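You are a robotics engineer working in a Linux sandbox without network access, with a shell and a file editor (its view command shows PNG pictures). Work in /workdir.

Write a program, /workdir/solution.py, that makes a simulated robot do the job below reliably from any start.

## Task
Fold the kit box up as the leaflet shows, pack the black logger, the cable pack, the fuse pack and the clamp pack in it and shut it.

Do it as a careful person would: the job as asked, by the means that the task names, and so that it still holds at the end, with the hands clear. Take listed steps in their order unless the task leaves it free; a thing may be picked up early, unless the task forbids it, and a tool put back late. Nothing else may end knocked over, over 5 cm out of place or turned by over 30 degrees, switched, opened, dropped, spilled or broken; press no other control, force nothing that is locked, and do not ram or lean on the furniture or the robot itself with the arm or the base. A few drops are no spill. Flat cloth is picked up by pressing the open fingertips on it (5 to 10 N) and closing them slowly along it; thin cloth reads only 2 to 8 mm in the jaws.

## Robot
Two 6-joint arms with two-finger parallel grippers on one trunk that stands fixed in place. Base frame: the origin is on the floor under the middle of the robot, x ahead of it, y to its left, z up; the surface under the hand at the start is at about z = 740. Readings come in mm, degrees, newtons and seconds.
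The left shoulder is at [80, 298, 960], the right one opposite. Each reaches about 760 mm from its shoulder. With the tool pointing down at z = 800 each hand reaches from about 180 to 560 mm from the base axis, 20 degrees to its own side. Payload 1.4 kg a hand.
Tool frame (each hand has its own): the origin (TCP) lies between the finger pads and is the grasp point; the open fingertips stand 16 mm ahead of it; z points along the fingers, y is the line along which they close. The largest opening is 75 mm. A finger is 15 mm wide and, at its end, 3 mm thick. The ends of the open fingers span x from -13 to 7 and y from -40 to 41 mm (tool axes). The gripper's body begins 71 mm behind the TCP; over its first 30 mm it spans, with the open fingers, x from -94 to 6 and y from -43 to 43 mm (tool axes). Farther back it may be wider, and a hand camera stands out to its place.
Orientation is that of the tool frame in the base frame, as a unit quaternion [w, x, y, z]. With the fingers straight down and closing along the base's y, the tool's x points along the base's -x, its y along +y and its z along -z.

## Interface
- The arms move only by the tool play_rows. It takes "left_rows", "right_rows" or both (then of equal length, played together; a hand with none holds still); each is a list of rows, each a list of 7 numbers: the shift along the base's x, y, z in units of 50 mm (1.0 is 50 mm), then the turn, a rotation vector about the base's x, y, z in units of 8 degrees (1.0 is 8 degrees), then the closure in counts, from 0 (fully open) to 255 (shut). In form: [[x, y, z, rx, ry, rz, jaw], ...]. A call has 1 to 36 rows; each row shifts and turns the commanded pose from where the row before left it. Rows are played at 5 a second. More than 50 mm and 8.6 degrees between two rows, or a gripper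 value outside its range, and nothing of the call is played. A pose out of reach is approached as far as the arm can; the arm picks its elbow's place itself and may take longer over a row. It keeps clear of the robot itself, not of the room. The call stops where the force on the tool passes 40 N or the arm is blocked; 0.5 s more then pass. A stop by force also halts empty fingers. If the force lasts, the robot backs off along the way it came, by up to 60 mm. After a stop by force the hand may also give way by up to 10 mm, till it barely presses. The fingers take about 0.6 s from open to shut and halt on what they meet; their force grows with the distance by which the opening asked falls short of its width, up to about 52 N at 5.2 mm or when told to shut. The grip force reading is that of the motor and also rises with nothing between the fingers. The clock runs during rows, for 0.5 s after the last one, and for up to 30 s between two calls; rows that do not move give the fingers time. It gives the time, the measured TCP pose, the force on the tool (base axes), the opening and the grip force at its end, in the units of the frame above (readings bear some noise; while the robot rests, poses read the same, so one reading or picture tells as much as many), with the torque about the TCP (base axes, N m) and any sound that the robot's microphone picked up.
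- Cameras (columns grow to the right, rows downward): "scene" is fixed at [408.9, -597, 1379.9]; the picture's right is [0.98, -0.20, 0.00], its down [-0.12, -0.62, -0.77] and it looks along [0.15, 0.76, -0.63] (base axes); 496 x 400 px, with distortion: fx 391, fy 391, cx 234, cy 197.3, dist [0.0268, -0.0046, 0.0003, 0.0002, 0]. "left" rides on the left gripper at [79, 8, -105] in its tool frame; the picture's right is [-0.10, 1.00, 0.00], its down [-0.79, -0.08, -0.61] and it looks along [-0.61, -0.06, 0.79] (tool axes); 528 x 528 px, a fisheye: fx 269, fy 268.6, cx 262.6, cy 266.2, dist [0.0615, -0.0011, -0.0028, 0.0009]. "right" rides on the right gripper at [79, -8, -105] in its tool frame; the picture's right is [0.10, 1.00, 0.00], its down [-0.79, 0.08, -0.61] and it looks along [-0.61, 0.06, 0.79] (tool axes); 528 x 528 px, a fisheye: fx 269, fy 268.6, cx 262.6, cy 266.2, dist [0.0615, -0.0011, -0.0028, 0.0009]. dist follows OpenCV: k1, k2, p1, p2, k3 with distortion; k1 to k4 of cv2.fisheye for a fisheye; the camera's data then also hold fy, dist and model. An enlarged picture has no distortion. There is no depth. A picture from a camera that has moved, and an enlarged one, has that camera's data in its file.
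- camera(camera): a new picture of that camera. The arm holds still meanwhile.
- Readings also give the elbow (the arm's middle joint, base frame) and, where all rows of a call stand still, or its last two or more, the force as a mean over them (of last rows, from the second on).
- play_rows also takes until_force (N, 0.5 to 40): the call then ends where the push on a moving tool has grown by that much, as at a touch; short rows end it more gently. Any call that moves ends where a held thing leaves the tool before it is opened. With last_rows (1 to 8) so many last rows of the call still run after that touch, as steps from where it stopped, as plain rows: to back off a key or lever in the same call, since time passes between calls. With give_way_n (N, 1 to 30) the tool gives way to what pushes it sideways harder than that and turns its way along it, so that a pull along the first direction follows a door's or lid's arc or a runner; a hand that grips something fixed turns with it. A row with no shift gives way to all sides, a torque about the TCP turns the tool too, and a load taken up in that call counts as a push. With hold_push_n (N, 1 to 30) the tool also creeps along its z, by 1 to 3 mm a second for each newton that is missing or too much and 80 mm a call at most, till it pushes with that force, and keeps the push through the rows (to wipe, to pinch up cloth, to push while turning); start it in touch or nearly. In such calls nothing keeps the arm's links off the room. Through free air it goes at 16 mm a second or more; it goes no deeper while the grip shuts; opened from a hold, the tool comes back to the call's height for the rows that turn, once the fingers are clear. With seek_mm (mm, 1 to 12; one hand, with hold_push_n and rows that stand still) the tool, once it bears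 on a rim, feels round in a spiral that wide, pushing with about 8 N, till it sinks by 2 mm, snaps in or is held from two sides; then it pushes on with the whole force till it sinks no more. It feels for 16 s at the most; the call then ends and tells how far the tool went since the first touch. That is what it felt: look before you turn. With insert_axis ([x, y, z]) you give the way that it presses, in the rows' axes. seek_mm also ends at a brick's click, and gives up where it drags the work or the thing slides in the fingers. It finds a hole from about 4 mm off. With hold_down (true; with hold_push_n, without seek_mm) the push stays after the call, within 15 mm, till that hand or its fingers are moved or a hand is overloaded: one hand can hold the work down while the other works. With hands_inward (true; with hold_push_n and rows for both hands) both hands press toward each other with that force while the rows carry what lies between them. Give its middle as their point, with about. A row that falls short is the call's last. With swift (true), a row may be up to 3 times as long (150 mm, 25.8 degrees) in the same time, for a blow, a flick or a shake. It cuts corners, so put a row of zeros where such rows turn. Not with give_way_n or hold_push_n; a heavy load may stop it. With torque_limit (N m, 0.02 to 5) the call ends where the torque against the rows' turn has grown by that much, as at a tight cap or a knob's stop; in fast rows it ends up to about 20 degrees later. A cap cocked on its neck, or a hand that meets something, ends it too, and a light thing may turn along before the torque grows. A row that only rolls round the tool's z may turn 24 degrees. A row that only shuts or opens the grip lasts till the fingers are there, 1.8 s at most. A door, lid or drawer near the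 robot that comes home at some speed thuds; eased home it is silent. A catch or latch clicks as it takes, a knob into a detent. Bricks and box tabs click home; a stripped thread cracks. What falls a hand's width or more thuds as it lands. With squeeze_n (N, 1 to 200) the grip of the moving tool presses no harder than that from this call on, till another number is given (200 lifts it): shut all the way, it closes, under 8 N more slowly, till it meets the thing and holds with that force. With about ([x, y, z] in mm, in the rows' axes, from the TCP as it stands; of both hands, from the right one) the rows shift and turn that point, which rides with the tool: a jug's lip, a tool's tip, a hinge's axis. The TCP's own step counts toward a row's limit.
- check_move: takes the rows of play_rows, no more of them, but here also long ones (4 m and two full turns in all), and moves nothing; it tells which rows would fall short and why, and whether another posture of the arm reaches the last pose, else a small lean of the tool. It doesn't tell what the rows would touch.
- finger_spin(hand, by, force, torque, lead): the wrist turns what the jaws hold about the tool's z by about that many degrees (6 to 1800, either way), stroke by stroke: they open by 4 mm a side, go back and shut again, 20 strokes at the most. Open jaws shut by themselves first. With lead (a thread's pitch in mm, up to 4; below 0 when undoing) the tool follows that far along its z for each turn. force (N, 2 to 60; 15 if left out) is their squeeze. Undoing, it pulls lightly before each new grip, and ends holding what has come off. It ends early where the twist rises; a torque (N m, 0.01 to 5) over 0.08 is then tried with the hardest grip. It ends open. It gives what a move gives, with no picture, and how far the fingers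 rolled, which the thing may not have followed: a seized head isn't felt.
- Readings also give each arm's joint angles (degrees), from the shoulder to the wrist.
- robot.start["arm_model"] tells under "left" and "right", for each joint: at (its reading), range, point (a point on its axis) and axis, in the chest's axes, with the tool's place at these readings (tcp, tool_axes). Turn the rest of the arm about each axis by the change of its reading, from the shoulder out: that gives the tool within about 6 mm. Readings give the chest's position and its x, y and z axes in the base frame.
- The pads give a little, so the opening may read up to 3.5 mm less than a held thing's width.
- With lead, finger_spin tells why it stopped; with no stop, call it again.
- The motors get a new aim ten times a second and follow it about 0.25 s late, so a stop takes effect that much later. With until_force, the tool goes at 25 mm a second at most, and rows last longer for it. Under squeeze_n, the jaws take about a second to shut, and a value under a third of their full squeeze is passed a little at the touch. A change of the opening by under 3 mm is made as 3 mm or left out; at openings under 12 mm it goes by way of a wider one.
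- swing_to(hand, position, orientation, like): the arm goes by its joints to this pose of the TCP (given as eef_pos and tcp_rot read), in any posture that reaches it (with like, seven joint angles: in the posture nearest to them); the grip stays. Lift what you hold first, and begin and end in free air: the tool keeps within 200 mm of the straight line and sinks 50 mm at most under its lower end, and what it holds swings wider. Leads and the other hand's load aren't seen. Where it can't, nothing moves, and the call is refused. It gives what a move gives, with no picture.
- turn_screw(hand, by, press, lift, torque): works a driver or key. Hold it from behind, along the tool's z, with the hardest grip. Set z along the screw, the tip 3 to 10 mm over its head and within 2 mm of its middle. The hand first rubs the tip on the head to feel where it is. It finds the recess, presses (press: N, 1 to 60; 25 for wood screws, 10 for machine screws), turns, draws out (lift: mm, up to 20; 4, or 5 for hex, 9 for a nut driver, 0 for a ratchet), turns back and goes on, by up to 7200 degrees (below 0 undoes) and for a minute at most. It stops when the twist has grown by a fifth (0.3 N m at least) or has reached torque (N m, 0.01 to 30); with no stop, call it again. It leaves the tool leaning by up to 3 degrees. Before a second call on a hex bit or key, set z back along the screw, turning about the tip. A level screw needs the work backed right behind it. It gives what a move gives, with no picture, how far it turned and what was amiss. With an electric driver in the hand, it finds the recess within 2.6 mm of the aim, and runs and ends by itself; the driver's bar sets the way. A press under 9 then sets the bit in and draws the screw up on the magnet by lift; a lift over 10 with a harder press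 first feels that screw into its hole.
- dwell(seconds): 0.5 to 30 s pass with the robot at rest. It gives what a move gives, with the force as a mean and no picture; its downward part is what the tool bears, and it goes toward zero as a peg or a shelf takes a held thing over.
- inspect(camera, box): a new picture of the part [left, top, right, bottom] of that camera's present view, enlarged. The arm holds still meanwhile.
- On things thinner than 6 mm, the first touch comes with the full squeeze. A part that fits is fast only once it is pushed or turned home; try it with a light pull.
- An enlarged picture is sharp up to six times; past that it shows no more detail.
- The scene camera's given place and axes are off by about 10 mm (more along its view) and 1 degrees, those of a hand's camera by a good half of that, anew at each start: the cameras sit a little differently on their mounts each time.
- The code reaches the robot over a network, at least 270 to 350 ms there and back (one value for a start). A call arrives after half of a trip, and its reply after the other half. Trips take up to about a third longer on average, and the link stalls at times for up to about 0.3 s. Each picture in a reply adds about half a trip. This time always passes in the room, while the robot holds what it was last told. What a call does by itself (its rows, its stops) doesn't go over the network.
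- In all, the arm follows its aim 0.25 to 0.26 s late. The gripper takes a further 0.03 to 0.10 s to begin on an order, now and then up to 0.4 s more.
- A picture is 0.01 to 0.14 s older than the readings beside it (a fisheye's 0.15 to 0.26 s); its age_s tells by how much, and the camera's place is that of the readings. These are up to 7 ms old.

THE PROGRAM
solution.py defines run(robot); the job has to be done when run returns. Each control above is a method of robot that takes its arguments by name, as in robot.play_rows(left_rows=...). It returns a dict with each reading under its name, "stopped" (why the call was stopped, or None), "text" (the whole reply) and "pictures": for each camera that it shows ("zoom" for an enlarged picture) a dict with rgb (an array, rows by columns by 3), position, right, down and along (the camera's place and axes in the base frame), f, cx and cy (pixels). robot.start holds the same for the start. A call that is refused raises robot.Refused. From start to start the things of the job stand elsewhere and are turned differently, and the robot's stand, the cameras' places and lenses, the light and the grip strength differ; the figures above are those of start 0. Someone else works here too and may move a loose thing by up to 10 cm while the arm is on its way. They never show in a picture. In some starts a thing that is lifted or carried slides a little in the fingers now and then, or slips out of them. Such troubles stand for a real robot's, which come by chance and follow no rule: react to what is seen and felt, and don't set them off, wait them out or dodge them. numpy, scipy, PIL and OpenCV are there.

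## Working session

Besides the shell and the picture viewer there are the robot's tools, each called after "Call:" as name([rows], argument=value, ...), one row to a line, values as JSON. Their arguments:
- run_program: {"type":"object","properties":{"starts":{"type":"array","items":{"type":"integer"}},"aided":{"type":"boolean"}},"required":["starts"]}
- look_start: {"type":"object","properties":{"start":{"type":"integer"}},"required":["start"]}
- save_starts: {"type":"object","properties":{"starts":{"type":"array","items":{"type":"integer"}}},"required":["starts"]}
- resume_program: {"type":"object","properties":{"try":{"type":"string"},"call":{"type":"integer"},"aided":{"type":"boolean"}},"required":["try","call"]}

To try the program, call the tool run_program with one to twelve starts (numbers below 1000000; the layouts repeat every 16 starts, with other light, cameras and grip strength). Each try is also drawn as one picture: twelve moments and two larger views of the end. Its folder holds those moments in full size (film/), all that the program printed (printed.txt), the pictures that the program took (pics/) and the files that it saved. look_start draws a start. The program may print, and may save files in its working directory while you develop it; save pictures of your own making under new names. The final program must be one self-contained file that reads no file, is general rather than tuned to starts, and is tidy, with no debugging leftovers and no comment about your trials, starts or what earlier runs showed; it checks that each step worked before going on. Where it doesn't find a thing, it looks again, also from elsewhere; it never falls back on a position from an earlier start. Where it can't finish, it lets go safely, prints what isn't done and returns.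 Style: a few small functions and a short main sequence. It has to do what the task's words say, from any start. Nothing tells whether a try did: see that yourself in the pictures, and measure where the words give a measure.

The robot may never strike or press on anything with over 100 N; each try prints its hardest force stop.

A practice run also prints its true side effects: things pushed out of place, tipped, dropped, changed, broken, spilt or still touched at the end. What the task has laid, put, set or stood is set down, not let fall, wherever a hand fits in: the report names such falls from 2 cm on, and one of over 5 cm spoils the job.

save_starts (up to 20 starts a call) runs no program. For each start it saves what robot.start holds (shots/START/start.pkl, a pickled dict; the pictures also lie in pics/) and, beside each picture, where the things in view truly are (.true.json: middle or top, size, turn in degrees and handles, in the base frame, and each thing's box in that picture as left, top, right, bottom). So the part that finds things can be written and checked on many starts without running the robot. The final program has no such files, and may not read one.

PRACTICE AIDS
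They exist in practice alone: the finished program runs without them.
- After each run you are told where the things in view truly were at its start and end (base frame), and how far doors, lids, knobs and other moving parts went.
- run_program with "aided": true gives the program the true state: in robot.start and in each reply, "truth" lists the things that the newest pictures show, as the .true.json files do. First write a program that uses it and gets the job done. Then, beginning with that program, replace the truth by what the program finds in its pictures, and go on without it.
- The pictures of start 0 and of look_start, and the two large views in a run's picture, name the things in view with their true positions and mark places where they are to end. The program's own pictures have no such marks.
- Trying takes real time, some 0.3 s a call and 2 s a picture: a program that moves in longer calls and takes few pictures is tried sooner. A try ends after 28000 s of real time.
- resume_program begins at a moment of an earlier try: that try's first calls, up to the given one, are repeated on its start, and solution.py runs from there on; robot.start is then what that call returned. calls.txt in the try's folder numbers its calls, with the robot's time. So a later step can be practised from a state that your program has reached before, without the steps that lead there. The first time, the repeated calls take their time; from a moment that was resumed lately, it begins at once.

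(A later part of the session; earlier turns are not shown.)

```bash
cd /workdir; ls; cat core.py; cat box.py
```

```text
a1.py
a10.py
a11.py
a12.py
a13.py
a2.py
a3.py
a4.py
a5.py
a6.py
a7.py
a8.py
a9.py
act.py
act_v1.py
box.py
cal.pkl
cal.py
core.py
core_old.py
dbg.py
e1.py
e10.py
e11.py
e12.py
e13.py
e14.py
e15.py
e16.py
e2.py
e3.py
e4.py
e5.py
e6.py
e7.py
e8.py
e9.py
kin.py
lib0.py
mk.py
mont.py
off.py
pics
pinch_old.py
runs
shots
solution.py
start0
v
vis0.py
import cv2
import numpy as np
from scipy.ndimage import map_coordinates

TABLE = 740.0
HANDS = ("left", "right")
X, Y, Z = np.eye(3)
DOWN = np.diag([-1.0, 1.0, -1.0])
TIP = 16.0
OPEN = 75.0


class Trouble(Exception):
    """A step could not be done."""


# ---------------------------------------------------------------- geometry

def vec(*v):
    return np.array(v, float)


def unit(v):
    return np.asarray(v, float) / np.linalg.norm(v)


def sin(a):
    return np.sin(np.radians(a))


def cos(a):
    return np.cos(np.radians(a))


def rot(v):
    """Rotation matrix of a rotation vector in degrees."""
    return cv2.Rodrigues(np.radians(np.asarray(v, float)))[0]


def rotvec(R):
    return np.degrees(cv2.Rodrigues(np.ascontiguousarray(R))[0].ravel())


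def frame(p=(0, 0, 0), R=np.eye(3)):
    T = np.eye(4)
    T[:3, :3], T[:3, 3] = R, p
    return T


def inverse(T):
    return frame(-T[:3, :3].T @ T[:3, 3], T[:3, :3].T)


def apply(T, P):
    return np.asarray(P, float) @ T[:3, :3].T + T[:3, 3]


def turn_about(point, v):
    R = rot(v)
    return frame(point - R @ point, R)


def nudge(x):
    return frame(x[:3], rot(x[3:6]))


def gap(A, B):
    """Shift and turn that take frame A to frame B."""
    return np.r_[B[:3, 3] - A[:3, 3], rotvec(B[:3, :3] @ A[:3, :3].T)]


def blend(A, B, t):
    d = gap(A, B) * t
    return frame(A[:3, 3] + d[:3], rot(d[3:]) @ A[:3, :3])


def tool(point, along, camera_side, at=(0, 0, 0)):
    """Fingertip frame that points `along` and has its own point `at` on `point`."""
    z = unit(along)
    x = unit(camera_side - z * (z @ camera_side))
    R = np.c_[x, np.cross(z, x), z]
    return frame(point - R @ np.asarray(at, float), R)


def minimise(misses, x):
    """Least squares that gives little weight to misses of more than a few units."""
    for scale in (100, 10, 3):
        r = misses(x)
        J = np.stack([misses(x + 0.02 * e) - r for e in np.eye(len(x))], 1) / 0.02
        step = np.zeros(len(x))
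        for _ in range(5):
            w = 1 / (1 + ((r + J @ step) / scale) ** 2)
            step = -np.linalg.solve(J.T @ (J * w[:, None]), J.T @ (w * r))
        x = x + step
    return x


# ---------------------------------------------------------------- arms

class Arm:
    """Kinematics of one arm. All its frames have their origin between the fingertips."""

    SLIP = vec(0.3, 1.55, 1.0, 1.05, 1.1, 0.95)
    STIFF = np.radians(vec(88, 88, 88, 16, 16, 16))
    PLAY = 0.11

    def __init__(self, name, start):
        model, chest = start["arm_model"][name], vec(*start["chest position"])
        used = [0, 1, 3, 4, 5, 6]
        self.name = name
        self.home = np.array(model["at"])[used]
        self.limits = np.array(model["range"])[used] + [2.5, -2.5]
        self.points = np.array(model["point"])[used] + chest
        self.axes = np.array([unit(model["axis"][j]) for j in used])
        axes = np.array(model["tool_axes"])
        self.rest = tool(chest + model["tcp"], axes[2], axes[0], (0, 0, -TIP))
        self.offsets = np.zeros(6)
        self.slip = self.SLIP.copy()
        self.bias = np.zeros(6)
        self.push = np.zeros(3)
        self.read(start)
        self.aim = self.q.copy()
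        self.jaw = self.width
        self.mount = inverse(self.forward(self.q)) @ camera_frame(start["pictures"][name])

    def read(self, reply):
        self.q = np.array(reply[self.name + "_joint angles"])[[0, 1, 3, 4, 5, 6]]
        self.width = reply[self.name + "_gripper_width"]
        self.force = vec(*reply[self.name + "_contact_force"])

    def chain(self, q):
        T, points, axes = np.eye(4), [], []
        for point, axis, angle in zip(self.points, self.axes, q - self.home):
            points.append(apply(T, point))
            axes.append(T[:3, :3] @ axis)
            T = T @ turn_about(point, axis * angle)
        return T @ self.rest, np.array(points), np.array(axes)

    def forward(self, q):
        return self.chain(q)[0]

    def jacobian(self, q):
        T, points, axes = self.chain(q)
        return T, np.vstack([np.radians(np.cross(axes, T[:3, 3] - points)).T, axes.T])

    def link_angles(self):
        """Joint angles of the links: the readings less the play in the gears."""
        return self.q - self.PLAY * np.clip((self.aim - self.q) / self.SLIP, -1, 1)

    def pose(self):
        return self.forward(self.link_angles() + self.offsets)

    def solve(self, T, q):
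        """Joint readings near q that put the fingertips at T, and the miss in mm."""
        weight = vec(1, 1, 1, 2, 2, 2)
        for _ in range(40):
            now, J = self.jacobian(q + self.offsets)
            miss, J = gap(now, T) * weight, J * weight[:, None]
            stuck = np.zeros(6, bool)
            for _ in range(2):
                K = J * ~stuck
                step = np.linalg.solve(K.T @ K + 0.02 * np.eye(6), K.T @ miss)
                stuck = ((q <= self.limits[:, 0]) & (step < 0)) | ((q >= self.limits[:, 1]) & (step > 0))
                if not stuck.any():
                    break
            q = np.clip(q + step * min(1, 15 / max(abs(step).max(), 1e-9)), *self.limits.T)
            if abs(step).max() < 0.02:
                break
        return q, np.linalg.norm(gap(self.forward(q + self.offsets), T) * weight)

    def posture(self, T):
        """Joint readings for T, found from the usual elbow-up posture."""
        d = T[:3, 3] - self.points[0]
        swing = np.degrees(np.arctan2(d[1], d[0])) * self.axes[0, 2]
        return self.solve(T, vec(swing, 35, 85, 55, 90, 0))

    def path(self, stops, step, turn):
        """Joint readings, jaw opening and push for each row along the stops."""
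        q, T, jaw, push = self.q, self.forward(self.q + self.offsets), self.jaw, self.push
        rows = []
        for stop in stops:
            d = gap(T, stop.pose)
            n = max(1, int(np.ceil(max(np.linalg.norm(d[:3]) / step, np.linalg.norm(d[3:]) / turn))))
            q0, q1 = q, self.posture(stop.pose)[0] if stop.free else None
            jaw0, jaw = jaw, jaw if stop.jaw is None else stop.jaw
            if stop.free:
                n = max(n, int(abs(q1 - q0).max() / 7) + 1)
            for t in np.arange(1, n + 1) / n:
                q = q0 + t * (q1 - q0) if stop.free else self.solve(blend(T, stop.pose, t), q)[0]
                rows.append((q, jaw0 + t * (jaw - jaw0), push + t * (stop.push - push)))
            T, push = stop.pose, stop.push
        self.push = push
        return rows

    def aims(self, path):
        """Joint commands that lead the wanted angles by the joints' friction and load."""
        at, way, out = self.q.copy(), np.clip((self.aim - self.q - self.bias) / self.slip, -1, 1), []
        for q, jaw, push in path:
            moving = abs(q - at) > 0.1
            way = np.where(moving, np.sign(q - at), way * 0.7)
            at = np.where(moving, q, at)
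            torque = np.degrees(self.jacobian(q)[1][:3].T @ push) / 1000
            lead = np.where(moving, way, np.where(abs(torque) > 0.02, np.tanh(torque / self.STIFF), way))
            out.append((q + self.bias + lead * self.slip + torque / self.STIFF, jaw))
        self.way = np.where(moving, way, 0)
        return out

    def learn(self):
        """Adapt the friction figures to where the joints came to rest in free air."""
        miss = np.clip(self.aim - self.q - self.bias - self.way * self.slip, -0.6, 0.6) * abs(self.way)
        self.bias = self.bias + 0.2 * miss
        self.slip = np.maximum(self.slip + 0.2 * miss * self.way, 0.3 * self.SLIP)

    def rows(self, aims):
        """Rows for play_rows, split where one would be too long."""
        tcp, out = frame((0, 0, -TIP)), []
        for q, jaw in aims:
            d = gap(self.forward(self.aim) @ tcp, self.forward(q) @ tcp)
            n = int(max(np.linalg.norm(d[:3]) / 49, np.linalg.norm(d[3:]) / 8.4)) + 1
            counts = float(np.clip(255 * (1 - jaw / OPEN), 0, 255))
            out.append([[*map(float, d / n / [50, 50, 50, 8, 8, 8]), counts]] * n)
            self.aim, self.jaw = q, jaw
        return out


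class Stop:
    """A place on a hand's way: its frame, jaw opening and the force that it exerts there."""

    def __init__(self, pose, jaw=None, push=(0, 0, 0), free=False):
        self.pose, self.jaw, self.push, self.free = pose, jaw, np.asarray(push, float), free


class Body:
    """Both arms and the calls that move them."""

    def __init__(self, robot):
        self.robot = robot
        self.arms = {h: Arm(h, robot.start) for h in HANDS}
        self.reply = robot.start

    def play(self, aims, **options):
        count = max(len(a) for a in aims.values())
        groups = {h: self.arms[h].rows(a + a[-1:] * (count - len(a))) for h, a in aims.items()}
        rows = {h: [] for h in aims}
        for i in range(count):
            n = max(len(g[i]) for g in groups.values())
            for h, g in groups.items():
                rows[h] += [[v * len(g[i]) / n for v in g[i][0][:6]] + g[i][0][6:]] * n
        total = len(next(iter(rows.values())))
        for i in range(0, total, 36):
            self.reply = self.robot.play_rows(**{h + "_rows": r[i:i + 36] for h, r in rows.items()}, **options)
            for arm in self.arms.values():
                arm.read(self.reply)
            if self.reply["stopped"]:
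                for arm in self.arms.values():
                    arm.aim, arm.push = arm.q.copy(), np.zeros(3)
                return False
        return True

    def move(self, ways, step=30, turn=6, rest=1, **options):
        """Take each named hand along its stops. False where the robot stopped early."""
        aims = {h: self.arms[h].aims(self.arms[h].path(stops, step, turn)) for h, stops in ways.items()}
        return self.play({h: a + a[-1:] * rest for h, a in aims.items()}, **options)

    def settle(self, hand, pose, within=1.2, tries=3):
        """Correct a hand in free air until it is at the pose."""
        for _ in range(tries):
            self.arms[hand].learn()
            if np.linalg.norm(gap(self.arms[hand].pose(), pose)[:3]) < within:
                break
            self.move({hand: [Stop(pose)]})

    def picture(self, hand):
        arm = self.arms[hand]
        shot = dict(self.robot.camera(camera=hand)["pictures"][hand])
        shot.update(hand=hand, q=arm.link_angles(), width=arm.width)
        return shot

    def eye(self, shot):
        """Where the hand camera stood for this picture."""
        arm = self.arms[shot["hand"]]
        return arm.forward(shot["q"] + arm.offsets) @ arm.mount


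# ---------------------------------------------------------------- pictures

def camera_frame(shot):
    return tool(vec(*shot["position"]), vec(*shot["along"]), vec(*shot["right"]))


def project(shot, P):
    """Pixels of points that are given in the camera's own frame."""
    r = np.hypot(P[..., 0], P[..., 1]) + 1e-9
    t = np.arctan2(r, P[..., 2])
    s = t * np.polyval(np.r_[np.array(shot["dist"])[::-1], 1], t * t) / r
    return np.stack([shot["cx"] + shot["f"] * P[..., 0] * s, shot["cy"] + shot["fy"] * P[..., 1] * s], -1)


def sample(image, xy):
    return map_coordinates(image, [xy[..., 1], xy[..., 0]], order=1)


def balanced(shot):
    """The picture scaled so that the table reads white."""
    rgb = shot["rgb"].astype("f4")
    level = rgb.sum(2)
    bright = rgb[level >= np.percentile(level, 80)]
    tint = (bright[:, 0] - bright[:, 2]) / bright.sum(1)
    return rgb / np.median(bright[tint <= np.percentile(tint, 30)], 0)


def top_view(shot, eye, xs, ys, height=0):
    """The picture laid out on a level plane (rows along x, columns along y), and where it is valid."""
    P = np.stack([*np.meshgrid(xs, ys, indexing="ij"), np.full((len(xs), len(ys)), TABLE + height)], -1)
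    xy = project(shot, apply(inverse(eye), P)).astype("f4")
    inside = (np.hypot(*np.moveaxis(xy - [shot["cx"], shot["cy"]], -1, 0)) < 290) & (xy.min(2) > 1) & (xy.max(2) < 526)
    return cv2.remap(balanced(shot), xy[..., 0], xy[..., 1], cv2.INTER_LINEAR), inside


# ---------------------------------------------------------------- the box

CARD = 3.0
NEAR, FAR = -1, 1


def both_halves(half):
    return half + [(-x, y) for x, y in half[::-1]]


def panel_table():
    """For each panel: its parent, the way out from its crease, the crease's distance, its outline."""
    panels = {
        "base": (None, Y, 0, both_halves([(91.4, 86.5), (91.4, -86.5)])),
        "front": ("base", Y, 86.5, both_halves([(93.1, 135.6), (93.1, 86.5)])),
        "top": ("front", Y, 135.6, both_halves([(89.2, 142.5), (93.1, 135.6)])),
        "inner": ("top", Y, 142.5, both_halves([(32, 189.9), (35, 193.2), (65, 193.2), (68, 189.9), (86.1, 189.9),
                                                (89, 142.5)])),
        "back": ("base", -Y, 86.5, both_halves([(92, -86.5), (92, -135.5)])),
        "lid": ("back", -Y, 135.5, both_halves([(88, -135.5), (88, -298.6)])),
        "flap": ("lid", -Y, 298.6, both_halves([(83.2, -298.6), (70.7, -341.2)]))}
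    for s in (NEAR, FAR):
        for name, parent, out, crease, outline in (
                ("side", "base", X * s, 91.4, [(91.4, 84.3), (140.8, 84.3), (140.8, -84.3), (91.4, -84.3)]),
                ("front ear", ("side", s), Y, 83.2, [(95, 143.9), (128.8, 143.9), (139, 123.7), (139, 83.2), (95, 83.2)]),
                ("back ear", ("side", s), -Y, 83.2,
                 [(95.3, -83.2), (139.1, -83.2), (139.1, -120.6), (129.3, -140), (95.3, -140)]),
                ("wing", "lid", X * s, 87, [(87, -142.3), (96, -144), (104, -149.7), (114.4, -162), (128.6, -186.9),
                                            (128.6, -277.5), (87, -293.8)])):
            panels[name, s] = (parent, out, crease, [(x * s, y) for x, y in outline][::s])
    return panels


PANELS = panel_table()


def rim(outline):
    """Points round an outline on both faces of the card, and a millimetre along the rim from each."""
    corners, points = np.array(outline, float), []
    for a, b in zip(corners, np.roll(corners, -1, 0)):
        n = int(np.linalg.norm(b - a) / 7) + 1
        points += [(p, p + unit(b - a)) for p in a + np.outer((np.arange(n) + 0.5) / n, b - a)]
    points = np.array(points)
    return np.stack([np.dstack([points, np.full(points.shape[:2], z)]) for z in (0, CARD)], 1)


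RIMS = {name: rim(panel[3]) for name, panel in PANELS.items()}
CUTS = np.cumsum([len(r) for r in RIMS.values()])[:-1]


class Box:
    """Where the box stands and how far each crease is bent.

    Its own x runs away from the robot and its y toward the front wall. Points are named by
    where they lie on the flat blank."""

    def __init__(self, pose, angles=None):
        self.pose = pose
        self.angles = dict(angles or dict.fromkeys(PANELS, 0.0))

    def bent(self, angles):
        return Box(self.pose, {**self.angles, **angles})

    def frames(self):
        frames = {None: self.pose}
        for name, (parent, out, crease, _) in PANELS.items():
            axis = vec(out[1], -out[0], 0)
            frames[name] = frames[parent] @ turn_about(out * crease + Z * CARD / 2, axis * self.angles[name])
        return frames

    def at(self, x, y, z, panel="base"):
        return apply(self.frames()[panel], (x, y, z))

    def way(self, x, y, z, panel="base"):
        return self.frames()[panel][:3, :3] @ vec(x, y, z)

    def rims(self):
        frames = self.frames()
        return np.concatenate([apply(frames[name], RIMS[name]) for name in PANELS])

    def changed(self, x, creases):
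        return Box(self.pose @ nudge(x), {**self.angles, **{c: self.angles[c] + d for c, d in zip(creases, x[6:])}})


def silhouette(pixels, shape, scale=1.0):
    mask = np.zeros(shape, "u1")
    for part in np.split(np.round(pixels[:, :, 0] * scale * 8).astype("i4"), CUTS):
        for face in (0, 1):
            cv2.fillPoly(mask, [np.ascontiguousarray(part[:, face])], 1, shift=3)
    return mask


def in_lens(shot, xy):
    return (np.hypot(xy[..., 0] - shot["cx"], xy[..., 1] - shot["cy"]) < 288) & (xy.min(-1) > 1) & (xy.max(-1) < 526)


def card_votes(rgb):
    """1 for bare card, -1 for what is plainly something else, 0 where it is too dark to tell."""
    red, green, blue = np.moveaxis(rgb, -1, 0)
    brown = ((red - blue) > 0.11 * rgb.sum(-1)) & (red > green) & (blue > 0.3 * red)
    return np.where(brown, 1.0, -1.0).astype("f4") * (rgb.max(-1) > 0.33)


def overlap(shot, eye, box):
    """How well the model covers the card in a picture."""
    if "votes" not in shot:
        shot["votes"] = cv2.resize(card_votes(balanced(shot)), None, fx=0.5, fy=0.5, interpolation=cv2.INTER_AREA)
    pixels = project(shot, apply(inverse(eye), box.rims())) - 0.5
    return float((silhouette(pixels, shot["votes"].shape, 0.5) * shot["votes"]).sum())


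def edge_misses(shot, pixels, reach):
    """For the model's silhouette: which rim points make it, their normals, and how far off the real edge lies."""
    rgb = balanced(shot)
    brown, light = cv2.GaussianBlur(rgb[..., 0] - rgb[..., 2], (0, 0), 0.7), rgb.mean(2)
    mask, along = silhouette(pixels, light.shape).astype("f4"), pixels[:, 0, 1] - pixels[:, 0, 0]
    out = along[:, ::-1] * [1, -1] / (np.linalg.norm(along, axis=1)[:, None] + 1e-9)
    middle = pixels[:, :, 0].mean(1)
    out *= np.sign(sample(mask, middle - 7 * out) - sample(mask, middle + 7 * out) + 1e-3)[:, None]
    i, face = np.arange(len(out)), (((pixels[:, 1, 0] - pixels[:, 0, 0]) * out).sum(1) > 0).astype(int)
    xy = pixels[i, face, 0]
    edge = in_lens(shot, xy) & (sample(mask, xy + 2 * out) + sample(mask, xy + 6 * out) < 0.5)
    edge &= (sample(mask, xy - 4 * out) > 0.5) & (np.linalg.norm(along, axis=1) > 0.15)
    s = np.arange(-reach - 4, reach + 4.1, 0.5)
    line = xy[:, None] + s[:, None] * out[:, None]
    profile = sample(brown, line)
    drop = (profile[:, 6:-10] - profile[:, 10:-6]) * (sample(light, line)[:, 16:] > 0.4)
    k = drop[:, 1:-1].argmax(1) + 1
    a, b, c = drop[i, k - 1], drop[i, k], drop[i, k + 1]
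    miss = s[8:-8][k] + 0.25 * np.clip((a - c) / (a - 2 * b + c - 1e-9), -1, 1)
    use = edge & (b > 0.06)
    return (i[use], face[use], 0), out[use], miss[use], int(edge.sum())


def fit_edges(views, box, creases, doubt, reaches):
    """Fit the box's place and these creases to its edges. `doubt` is how far each may be off.

    Gives the box, the number of rim points that met an edge and of those in view, and the covariance."""
    total, prior = np.zeros(len(doubt)), np.diag(1 / np.asarray(doubt, float) ** 2)
    for reach in np.repeat(reaches, 2):
        rims = [box.changed(x, creases).rims() for x in np.vstack([0 * total, 0.02 * np.eye(len(total))])]
        J, misses, in_view = [], [], 0
        for shot, eye in views:
            pixels = project(shot, apply(inverse(eye), np.array(rims)))
            index, out, miss, count = edge_misses(shot, pixels[0], reach)
            J.append(np.stack([((p[index] - pixels[0][index]) * out).sum(1) / 0.02 for p in pixels[1:]], 1))
            misses.append(miss)
            in_view += count
        J, misses, x = np.vstack(J), np.concatenate(misses), 0 * total
        for _ in range(6):
            w = 1 / (1 + ((misses - J @ x) * 4 / reach) ** 2) ** 2
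            x = np.linalg.solve(J.T @ (J * w[:, None]) + prior, J.T @ (w * misses) - prior @ total)
        box, total = box.changed(x, creases), total + x
    good = abs(misses - J @ x) < 1.2
    return box, int(good.sum()), in_view, np.linalg.inv(J[good].T @ J[good] / 0.4 ** 2 + prior)


def search(views, box, ranges, shift):
    """Bring the model near to what the pictures show by trying out places and angles."""
    def score(b):
        return sum(overlap(shot, eye, b) for shot, eye in views)

    expected = box.angles
    for size in (shift, shift / 2, 6, 3):
        for name, (low, high) in ranges.items():
            box = max((box.bent({name: a}) for a in np.linspace(low, high, int((high - low) / 4) + 2)),
                      key=lambda b: score(b) - 0.5 * abs(b.angles[name] - expected[name]))
        for axis in np.eye(6)[[0, 1, 5, 0, 1]] * [1, 1, 1, 1, 1, 0.35]:
            box = max((box.changed(axis * d, ()) for d in np.linspace(-size, size, 9)), key=score)
    return box


def levelled(T):
    return frame((T[0, 3], T[1, 3], TABLE), rot(Z * yaw_of(T)))


def yaw_of(T):
    return np.degrees(np.arctan2(T[1, 0], T[0, 0]))


def track(body, box, shots, ranges=None):
    """Update the box from pictures. `ranges` bounds the creases that may have moved much."""
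    views, ranges = [(shot, body.eye(shot)) for shot in shots], ranges or {}
    creases = [c for c in PANELS if c in ranges or abs(box.angles[c]) > 2]
    doubt = [50, 50, 0.3, 0.1, 0.1, 20] + [10 if c in ranges else 3 for c in creases]
    for shift in (16, 120):
        found, good, in_view, _ = fit_edges(views, search(views, box, ranges, shift), creases, doubt, (10, 6, 4))
        if good > max(25, 0.45 * in_view):
            box.pose, box.angles, box.fit = levelled(found.pose), found.angles, (good, in_view)
            return True
    box.fit = (good, in_view)
    return False


def find_blank(body, shots):
    """Rough place of the flat blank, from its brown shape on the table."""
    cell = 5
    xs, ys = np.arange(0, 900, cell), np.arange(-600, 700, cell)
    votes = np.zeros((len(xs), len(ys)), "f4")
    for shot in shots:
        rgb, inside = top_view(shot, body.eye(shot), xs, ys)
        votes += card_votes(rgb) * inside
    best = (-np.inf,)
    for yaw in range(-180, 180, 3):
        shape = silhouette(Box(frame(R=rot(Z * yaw))).rims()[..., 1::-1] / cell + 75, (151, 151))
        score = cv2.filter2D(votes, -1, shape.astype("f4"), borderType=cv2.BORDER_CONSTANT)
        i, j = np.unravel_index(score.argmax(), score.shape)
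        best = max(best, (score[i, j], xs[i], ys[j], yaw))
    return Box(frame((best[1], best[2], TABLE), rot(Z * best[3])))
```

```bash
cd /workdir; cat cal.py; cat act.py; cat dbg.py; cat mk.py; cat e15.py
```

```text
# ---------------------------------------------------------------- calibration

def fingertips(shots, mount):
    """Pixels of the two open fingertips, which stay dark in all of these pictures."""
    gray = np.max([balanced(s).mean(2) for s in shots], 0)
    found = []
    for x0, y0 in project(shots[0], apply(inverse(mount), FINGERTIPS)).astype(int) - 35:
        part = gray[y0:y0 + 85, x0:x0 + 70]
        level = (np.percentile(part[-12:], 10) + np.median(part[:30])) / 2
        dark = cv2.resize(part, None, fx=4, fy=4, interpolation=cv2.INTER_CUBIC) < level
        labels = cv2.connectedComponents(dark.astype("u1"))[1]
        rows, columns = np.nonzero(labels == np.bincount(labels[-1][labels[-1] > 0]).argmax())
        found.append([x0 + (columns[rows < rows.min() + 8].mean() + 0.5) / 4 - 0.5, y0 + rows.min() / 4 - 0.5])
    return np.array(found)


FINGERTIPS = np.array([[6.5, -39.6, 0], [6.5, 39.6, 0]])


def whitening(seen, spread):
    """Weights for the miss of a camera's frame, from the spread of the blank's fit and the arm's own scatter."""
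    J = np.stack([gap(np.eye(4), inverse(seen) @ nudge(0.01 * e) @ seen) for e in np.eye(6)], 1) / 0.01
    return np.linalg.cholesky(np.linalg.inv(J @ spread @ J.T + np.diag([1.0] * 3 + [0.2 ** 2] * 3))).T


def calibrate(body, shots, blank):
    """Fit joint offsets, camera mounts and the blank's place to pictures of the blank."""
    arms = [body.arms[h] for h in HANDS]
    tips = [fingertips([s for s in shots if s["hand"] == a.name], a.mount) for a in arms]
    lens = [next(s for s in shots if s["hand"] == a.name) for a in arms]
    views = [s for s in shots if s["count"] > 60]
    whiten = [whitening(s["seen"], s["spread"]) for s in views]
    prior = np.r_[np.tile([1, 2, 2, 3, 3, 3, 6, 6, 6, 0.6, 0.6, 0.6], 2), 1e3, 1e3, 1, 1e3]

    def place(x):
        return blank @ nudge(np.r_[x[24:27], 0, 0, x[27]])

    def misses(x):
        mounts = [a.mount @ nudge(x[12 * i + 6:]) for i, a in enumerate(arms)]
        out = [x / prior]
        for i in (0, 1):
            out.append((project(lens[i], apply(inverse(mounts[i]), FINGERTIPS)) - tips[i]).ravel() / 0.4)
        for shot, W in zip(views, whiten):
            i = HANDS.index(shot["hand"])
            eye = arms[i].forward(shot["q"] + x[12 * i:12 * i + 6]) @ mounts[i]
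            out.append(W @ gap(np.eye(4), inverse(place(x) @ shot["seen"]) @ eye))
        return np.concatenate(out)

    x = minimise(misses, np.zeros(28))
    left_over = misses(x)
    for i, arm in enumerate(arms):
        arm.offsets, arm.mount = x[12 * i:12 * i + 6], arm.mount @ nudge(x[12 * i + 6:])
    return place(x), left_over


def side_of(hand):
    return 1 if hand == "left" else -1


def parked(hand):
    return tool(vec(290, 270 * side_of(hand), 950), -Z, -X)


def survey(body):
    """Look at the flat blank from several sides and calibrate both arms on it."""
    shots = [dict(body.robot.start["pictures"][h], hand=h, q=body.arms[h].q) for h in HANDS]
    box = find_blank(body, shots)
    views = [(330, 130, 130, 0, 0, 75), (400, 20, 110, 25, 15, 20), (480, 100, 130, 30, -20, -50),
             (460, 200, 100, 5, 20, 40), (330, 210, 150, -10, -20, -70), (360, 60, 90, 15, -25, -20)]
    body.move({h: [Stop(parked(h), OPEN)] for h in HANDS})
    for hand in HANDS:
        s = side_of(hand)
        for x, y, height, forward, sideways, roll in views:
            place = vec(x, y * s, TABLE + height)
            d = place - body.arms[hand].points[0]
            R = rot(Z * np.degrees(np.arctan2(d[1], d[0]))) @ rot((sideways * s, -forward, 0)) @ rot(Z * roll * s) @ DOWN
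            body.move({hand: [Stop(frame(place, R), free=True)]}, step=45, turn=8, rest=2)
            body.arms[hand].learn()
            shots.append(body.picture(hand))
        body.move({hand: [Stop(parked(hand), free=True)]}, step=45, turn=8)
    for shot in shots:
        eye = body.eye(shot)
        found, shot["count"], _, shot["spread"] = fit_edges([(shot, eye)], box, (), [30] * 3 + [6] * 3, (30, 18, 10, 5, 3))
        shot["seen"] = inverse(found.pose) @ eye
    box.pose, left_over = calibrate(body, shots, box.pose)
    pickle.dump(shots, open("shots.pkl", "wb"))
    print([s["count"] for s in shots], left_over[28:36], left_over[36:].reshape(-1, 6).std(0), [a.offsets for a in body.arms.values()])
    return box


# ---------------------------------------------------------------- handling

CLEAR = 110.0


def raised(T, height):
    return frame(Z * height) @ T


def at_height(T, height):
    return raised(T, max(0, TABLE + height - T[2, 3]))


def placed(box, point, along, camera_side, at=(0, 0, 0)):
    """Fingertip frame given in the box's axes."""
    return box.pose @ tool(vec(*point), vec(*along), vec(*camera_side), at)


def way_to(body, hand, pose, jaw=None, height=CLEAR):
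    """Stops that lead up, across and down to a pose."""
    now = body.arms[hand].pose()
    return [Stop(at_height(now, height)), Stop(at_height(pose, height), jaw, free=True), Stop(pose)]


def go(body, hand, pose, jaw=None, height=CLEAR):
    body.move({hand: way_to(body, hand, pose, jaw, height)}, step=40, turn=8)
    body.settle(hand, pose)


def park(body, *hands):
    body.move({h: way_to(body, h, parked(h), OPEN) for h in hands}, step=45, turn=8)


def look(body, box, hand, ranges=None, over=(10, 0)):
    """Take the hand over the box and update the box from its picture."""
    body.move({hand: way_to(body, hand, placed(box, (*over, 140), -Z, -X), OPEN)}, step=45, turn=8, rest=2)
    return track(body, box, [body.picture(hand)], ranges)


def press(body, hand, pose, force, jaw):
    """Set the fingertips down at a pose and leave them pressing there."""
    go(body, hand, raised(pose, 8), jaw)
    body.move({hand: [Stop(pose), Stop(pose, push=-Z * force)]}, step=4, rest=2)


def lift_off(body, *hands):
    poses = {h: body.arms[h].pose() for h in hands}
    body.move({h: [Stop(T), Stop(raised(T, 60))] for h, T in poses.items()})


def reaching(body, hand, point, lean):
    """Fingertip frame on a point, with the hand leaning toward its shoulder."""
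    out = unit((point - body.arms[hand].points[0]) * [1, 1, 0])
    return tool(point, out * sin(lean) - Z * cos(lean), -out)


def drag(body, box, goal):
    """Slide the flat blank to a new place under the fingertips of both hands."""
    spots = {"left": (-40, 112, CARD + 1), "right": (-40, -215, CARD + 1)}

    def pose(hand, t):
        return reaching(body, hand, apply(blend(box.pose, goal, t), spots[hand]), 15)

    body.move({h: way_to(body, h, raised(pose(h, 0), 8), 0) for h in HANDS}, step=40, turn=8)
    body.move({h: [Stop(pose(h, 0)), Stop(pose(h, 0), push=-Z * 9)] for h in HANDS}, step=4)
    ways = {h: pose(h, 1)[:3, 3] - pose(h, 0)[:3, 3] for h in HANDS}
    count = int(max(np.linalg.norm(w) for w in ways.values()) / 7) + 2
    body.move({h: [Stop(pose(h, t), push=-Z * 9 + 5 * w / (np.linalg.norm(w) + 2)) for t in np.linspace(0, 1.05, count)]
               for h, w in ways.items()}, rest=2)
    lift_off(body, *HANDS)
    box.pose = goal


def hold(body, box, hand, x, y, force=24, lean=40):
    """Keep the blank still with a hand that leans away to its own side."""
    s = side_of(hand)
    pose = placed(box, (x, y, CARD + 1), (0.1, -sin(lean) * s, -cos(lean)), Y * s, (6, 0, 0))
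    go(body, hand, raised(pose, 8), 30)
    body.move({hand: [Stop(pose)] + [Stop(pose, push=-Z * force * k) for k in (0.2, 0.5, 0.8, 1)]}, step=4)
    return Stop(pose, push=-Z * force)


class Crease:
    """Fingertip frames for one hand at a crease of a panel that starts from the table."""

    def __init__(self, box, hand, name, along, lean=34):
        _, self.out, inside, outline = PANELS[name]
        self.box, self.length = box, max(np.array(outline) @ self.out[:2]) - inside
        self.hinge = self.out * inside + (X + Y - abs(self.out)) * along + Z * CARD / 2
        away = Y * side_of(hand)
        self.attitude = rot(np.cross(Z, away) * lean) @ tool(0 * Z, -Z, away)[:3, :3]

    def ray(self, angle):
        return self.out * cos(angle) + Z * sin(angle)

    def pose(self, point, tilt, offset):
        """The hand tilted outward by `tilt`, with the spot `offset` outward of the fingers' middle on `point`."""
        R = rot(np.cross(Z, self.out) * tilt) @ self.attitude
        return self.box.pose @ frame(point - R @ vec(6, np.sign(R[:, 1] @ self.out) * offset, 0), R)

    def pinching(self, back, width, angle, push=(0, 0, 0)):
        return Stop(self.pose(self.hinge - self.out * back + Z * 2, -angle, -width / 2), None, self.box.way(*push))

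    def pushing(self, angle, tilt, beyond=0.0, force=0.0):
        """The outer finger behind the panel's edge."""
        tilt = np.interp(angle, (45, 110), (tilt, 5))
        steep = max(angle, 90 - tilt)
        tip = self.hinge + self.ray(angle) * self.length + self.out * beyond + self.ray(steep - 90) * 1.5
        tip = tip - self.ray(steep) * np.interp(angle, (10, 60), (6, 11))
        way = self.ray(max(angle, 50) + 90) / cos(max(50 - angle, 0))
        return Stop(self.pose(tip, tilt, 12), 24, self.box.way(*way) * force)


def fold(body, box, hand, holder, name, along, P=18, H=12, SQ=18, tilt=15, force=6, top=36):
    other, arm = HANDS[hand == "left"], body.arms[hand]
    c = Crease(box, hand, name, along)
    def tell(tag):
        out,inside=PANELS[name][1:3]
        T=inverse(box.pose)@arm.pose(); s=np.sign(T[:3,1]@out); A=apply(T,(6,-s*arm.width/2,0)); B=apply(T,(6,s*arm.width/2,0)); o=body.arms[other]
        print('%s A %.0f %.0f B %.0f %.0f w %.0f g %.0f F %.0f %.0f H %.0f %.0f'%(tag,A@out-inside,A[2],B@out-inside,B[2],arm.width,body.reply[hand+'_grip_force'],arm.force@box.way(*out),arm.force[2],(o.pose()-holder.pose)[:3,3]@box.way(*out),o.force[2]),end='|')
    def both(stops, **options):
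        against = [Stop(holder.pose, push=holder.push - 0.4 * s.push * [1, 1, 0]) for s in stops]
        return body.move({hand: stops, other: against}, **options)

    width = c.length + 16
    go(body, hand, raised(c.pinching(9, width, -5).pose, 10), width)
    body.move({hand: [c.pinching(9, width, -5)] + [c.pinching(9, width, -3, -Z * P * k) for k in (0.2, 0.5, 0.8, 1)]}, step=4)
    push = -Z * P - c.out * H
    stops = [c.pinching(9, width - 7, -3, -Z * P - c.out * H * k) for k in (0.3, 0.6, 1)]
    stops[0].jaw = 0
    both(stops, rest=3, squeeze_n=SQ); tell('sq')
    for a in (np.arange(0,16,3),np.arange(18,top+1,3)):
        both([c.pinching(max(arm.width - c.length, 0), arm.width, t, push) for t in a]); tell(a[-1])
    start = 0.6 * (top - 13) if arm.width > 0.6 * c.length else 3
    here = arm.pose()
    both([Stop(here, OPEN, c.box.way(*push) * 0.4), Stop(here), Stop(raised(here, 25))], squeeze_n=200)
    ready = c.pushing(start, tilt, 7)
    body.move({hand: [Stop(raised(c.pose(c.hinge + c.out * (c.length + 12) + Z * 25, tilt, OPEN / 2), 0)), Stop(raised(ready.pose, 15), 24), ready]})
    body.settle(hand, ready.pose); tell('rdy')
    both([c.pushing(start, tilt, 7 - 7 * k, force * k) for k in (0.25, 0.5, 0.75, 1)] + [c.pushing(a, tilt, 0, force) for a in np.arange(start + 4, 50, 4)]); tell('50')
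    both([c.pushing(a, tilt, 0, force) for a in np.arange(56, 153, 8)], rest=3); tell('top')
    both([c.pushing(a, tilt) for a in (135, 120, 105, 90, 75)] + [c.pushing(70, tilt, 6)], rest=0)
    print()

import pickle, base64, zlib, traceback
np.set_printoptions(precision=1, suppress=True, linewidth=220)
class Spy:
    def __init__(s, robot, n=0):
        s.told=set(); s.robot=robot; s.start=robot.start; s.Refused=robot.Refused; s.n=n; s.truth={}; s.log=[]; s.note(robot.start)
    def note(s,r):
        for t in r.get('truth',[]) or []: s.truth[t['name'].replace('kit box ','')]=dict(t,n=s.n)
    def __getattr__(s,k):
        f=getattr(s.robot,k)
        def g(**kw):
            s.n+=1; r=f(**kw); s.note(r)
            odd=[l[:260] for l in r['text'].split('\n') if l.strip() and not l.startswith(('left_','right_','clock','chest','taken','stops so far','left joints allow','right joints allow')) and l[:22] not in s.told and 'times; it has' not in l]
            s.told|={l[:22] for l in odd if not any(w in l for w in ('short','click','sound','stop','hear'))}
            if odd: print('TEXT',s.n,odd,[k for k in r if 'sound' in k])
            return r
        return g
def checkpoint(name, body, state):
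    spy=body.robot; body.robot=None; rep=body.reply; body.reply=None
    pickle.dump((spy.n,dump(body),dump(state)),open(f'ck_{name}.pkl','wb')); body.robot=spy; body.reply=rep
    print('CHECKPOINT',name,spy.n)
def dump(o):
    if isinstance(o,dict): return {k:dump(v) for k,v in o.items()}
    if type(o).__name__ in ('Body','Arm','Box'): return ('OBJ',type(o).__name__,dump(o.__dict__))
    return o
def undump(o):
    if isinstance(o,dict): return {k:undump(v) for k,v in o.items()}
    if isinstance(o,tuple) and len(o)==3 and isinstance(o[0],str) and o[0]=='OBJ':
        c=globals()[o[1]]; x=c.__new__(c); x.__dict__.update(undump(o[2])); return x
    return o
def restore(robot):
    n,b,s=pickle.loads(zlib.decompress(base64.b64decode(STATE)))
    body=undump(b); body.robot=Spy(robot,n); body.reply=robot.start
    for a in body.arms.values(): a.__dict__.setdefault('push',np.zeros(3))
    return body,undump(s)
def peek(body,P,tag='',half=62):
    """scene zoom + true angles"""
    spy=body.robot
    sc=SCENE; d=np.array(P)-sc['position']; z=d@sc['along']; u=[sc['cx']+sc['f']*(d@sc['right'])/z,sc['cy']+sc['f']*(d@sc['down'])/z]
    h=half*sc['f']/z/0.4; u=[np.clip(u[0],h,495-h),np.clip(u[1],h*.8,399-h*.8)]
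    spy.inspect(camera='scene',box=[int(u[0]-h),int(u[1]-h*.8),int(u[0]+h),int(u[1]+h*.8)])
    angs(body,tag)
def angs(body,tag=''):
    T=body.robot.truth; k=T.get('kit box')
    print(f'[{body.robot.n}]',tag,k and (k['centre'],k['yaw'],k['tilt']),{n:t['now'] for n,t in T.items() if 'now' in t and abs(t['now'])>0.5})
def say(body,h,B,tag='',at=(0,0,0)):
    a=body.arms[h]; T=inverse(B)@a.pose()
    print(tag,h,'tip',apply(T,at),'z',np.round(T[:3,2],2).tolist(),'lag',a.aim-a.q,'F',a.force@B[:3,:3],'w',a.width)

def zoom(body,h,P,half=45):
    a=body.arms[h]; lens=dict(cx=262.6,cy=266.2,f=269,fy=268.6,dist=[0.0615,-0.0011,-0.0028,0.0009])
    u=project(lens,apply(inverse(a.pose()@a.mount),P))
    u=np.clip(u,half,527-half)
    return body.robot.inspect(camera=h,box=[int(u[0]-half),int(u[1]-half),int(u[0]+half),int(u[1]+half)])

def now(body,name):
    t=body.robot.truth.get(name,{'now':np.nan,'n':-1})
    return t['now'] if t['n']==body.robot.n else -1000-t['now']
def true_box(body):
    k=body.robot.truth['kit box']
    return frame((k['centre'][0],k['centre'][1],TABLE),rot(Z*(k['yaw']-180)))

TRUE={'front':'front wall','top':'wall top','inner':'inner wall','back':'back wall','lid':'lid','flap':'lid flap'}
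for _s,_n in ((-1,'right'),(1,'left')):
    for _a,_b in (('side','side'),('front ear','front ear'),('back ear','back ear'),('wing','lid wing')): TRUE[_a,_s]=_n+' '+_b
def short(c): return c if isinstance(c,str) else ''.join(w[0] for w in c[0].split())+'-+'[c[1]>0]
def show(body,box,tag=''):
    T=body.robot.truth; k=T.get('kit box'); n=body.robot.n
    t=lambda c:(lambda e:'?' if e is None else '%.0f%s'%(e['now'],'' if e['n']>=n-1 else '~'))(T.get(TRUE[c]))
    print(f'[{n}]',tag,'%.1f %.1f %.1f'%(*box.pose[:2,3],yaw_of(box.pose)),getattr(box,'fit',''),k and (k['centre'][:2],(k['yaw']+360)%360-180,k['tilt']),
          ' '.join('%s=%.0f/%s'%(short(c),box.angles[c],t(c)) for c in TRUE if abs(box.angles[c])>1 or abs(T.get(TRUE[c],{'now':0})['now'])>1))
def trues(body,tag=''):
    T=body.robot.truth; k=T.get('kit box'); n=body.robot.n
    print(f'[{n}]',tag,k and (k['centre'],(k['yaw']+360)%360-180,k['tilt']),' '.join('%s=%.0f%s'%(short(c),T[TRUE[c]]['now'],'' if T[TRUE[c]]['n']>=n-1 else '~') for c in TRUE if abs(T.get(TRUE[c],{'now':0})['now'])>1))
_picture=Body.picture
def _saving(self,hand):
    shot=_picture(self,hand)
    if isinstance(self.robot,Spy): pickle.dump((shot,self.eye(shot),dict(self.robot.truth)),open('shot_%03d.pkl'%self.robot.n,'wb'))
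    return shot
Body.picture=_saving
import sys,base64,zlib,pickle,re,os
parts=os.environ.get('PARTS','core.py box.py cal.py act.py dbg.py').split()
s=''.join(open(p).read() for p in parts)+open(sys.argv[1]).read()
st=int(sys.argv[2]); sc=pickle.load(open(f'shots/{st%16}/start.pkl','rb'))['pictures']['scene']
s+='\nSCENE={'+','.join(f'"{k}":np.array({sc[k].tolist() if hasattr(sc[k],"tolist") else sc[k]})' for k in ('position','right','down','along','f','cx','cy'))+'}\n'
if len(sys.argv)>3:
    raw=open(sys.argv[3],'rb').read(); s+='STATE="'+base64.b64encode(zlib.compress(raw)).decode()+'"\n'
    print('resume',os.path.dirname(sys.argv[3]),'call',pickle.loads(raw)[0])
else: s+='STATE=None\n'
open('solution.py','w').write(s)
def run(robot):
    body,box=restore(robot); L,R=body.arms['left'],body.arms['right']
    goal=frame((375,90,TABLE))
    for i in range(3):
        look(body,box,'left'); d=gap(box.pose,goal)
        if np.linalg.norm(d[:2])<8 and abs(d[5])<3: break
        drag(body,box,goal); park(body,'right')
    show(body,box); checkpoint('placed',body,box)
    for s in (FAR,NEAR):
        park(body,'left')
        H=hold(body,box,'right',-30*s,-35,22)
        fold(body,box,'left',H,('side',s),35)
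        park(body,'left'); lift_off(body,'right'); park(body,'right')
        look(body,box,'left',{('side',s):(0,100)}); show(body,box)
    checkpoint('sides',body,box)
```

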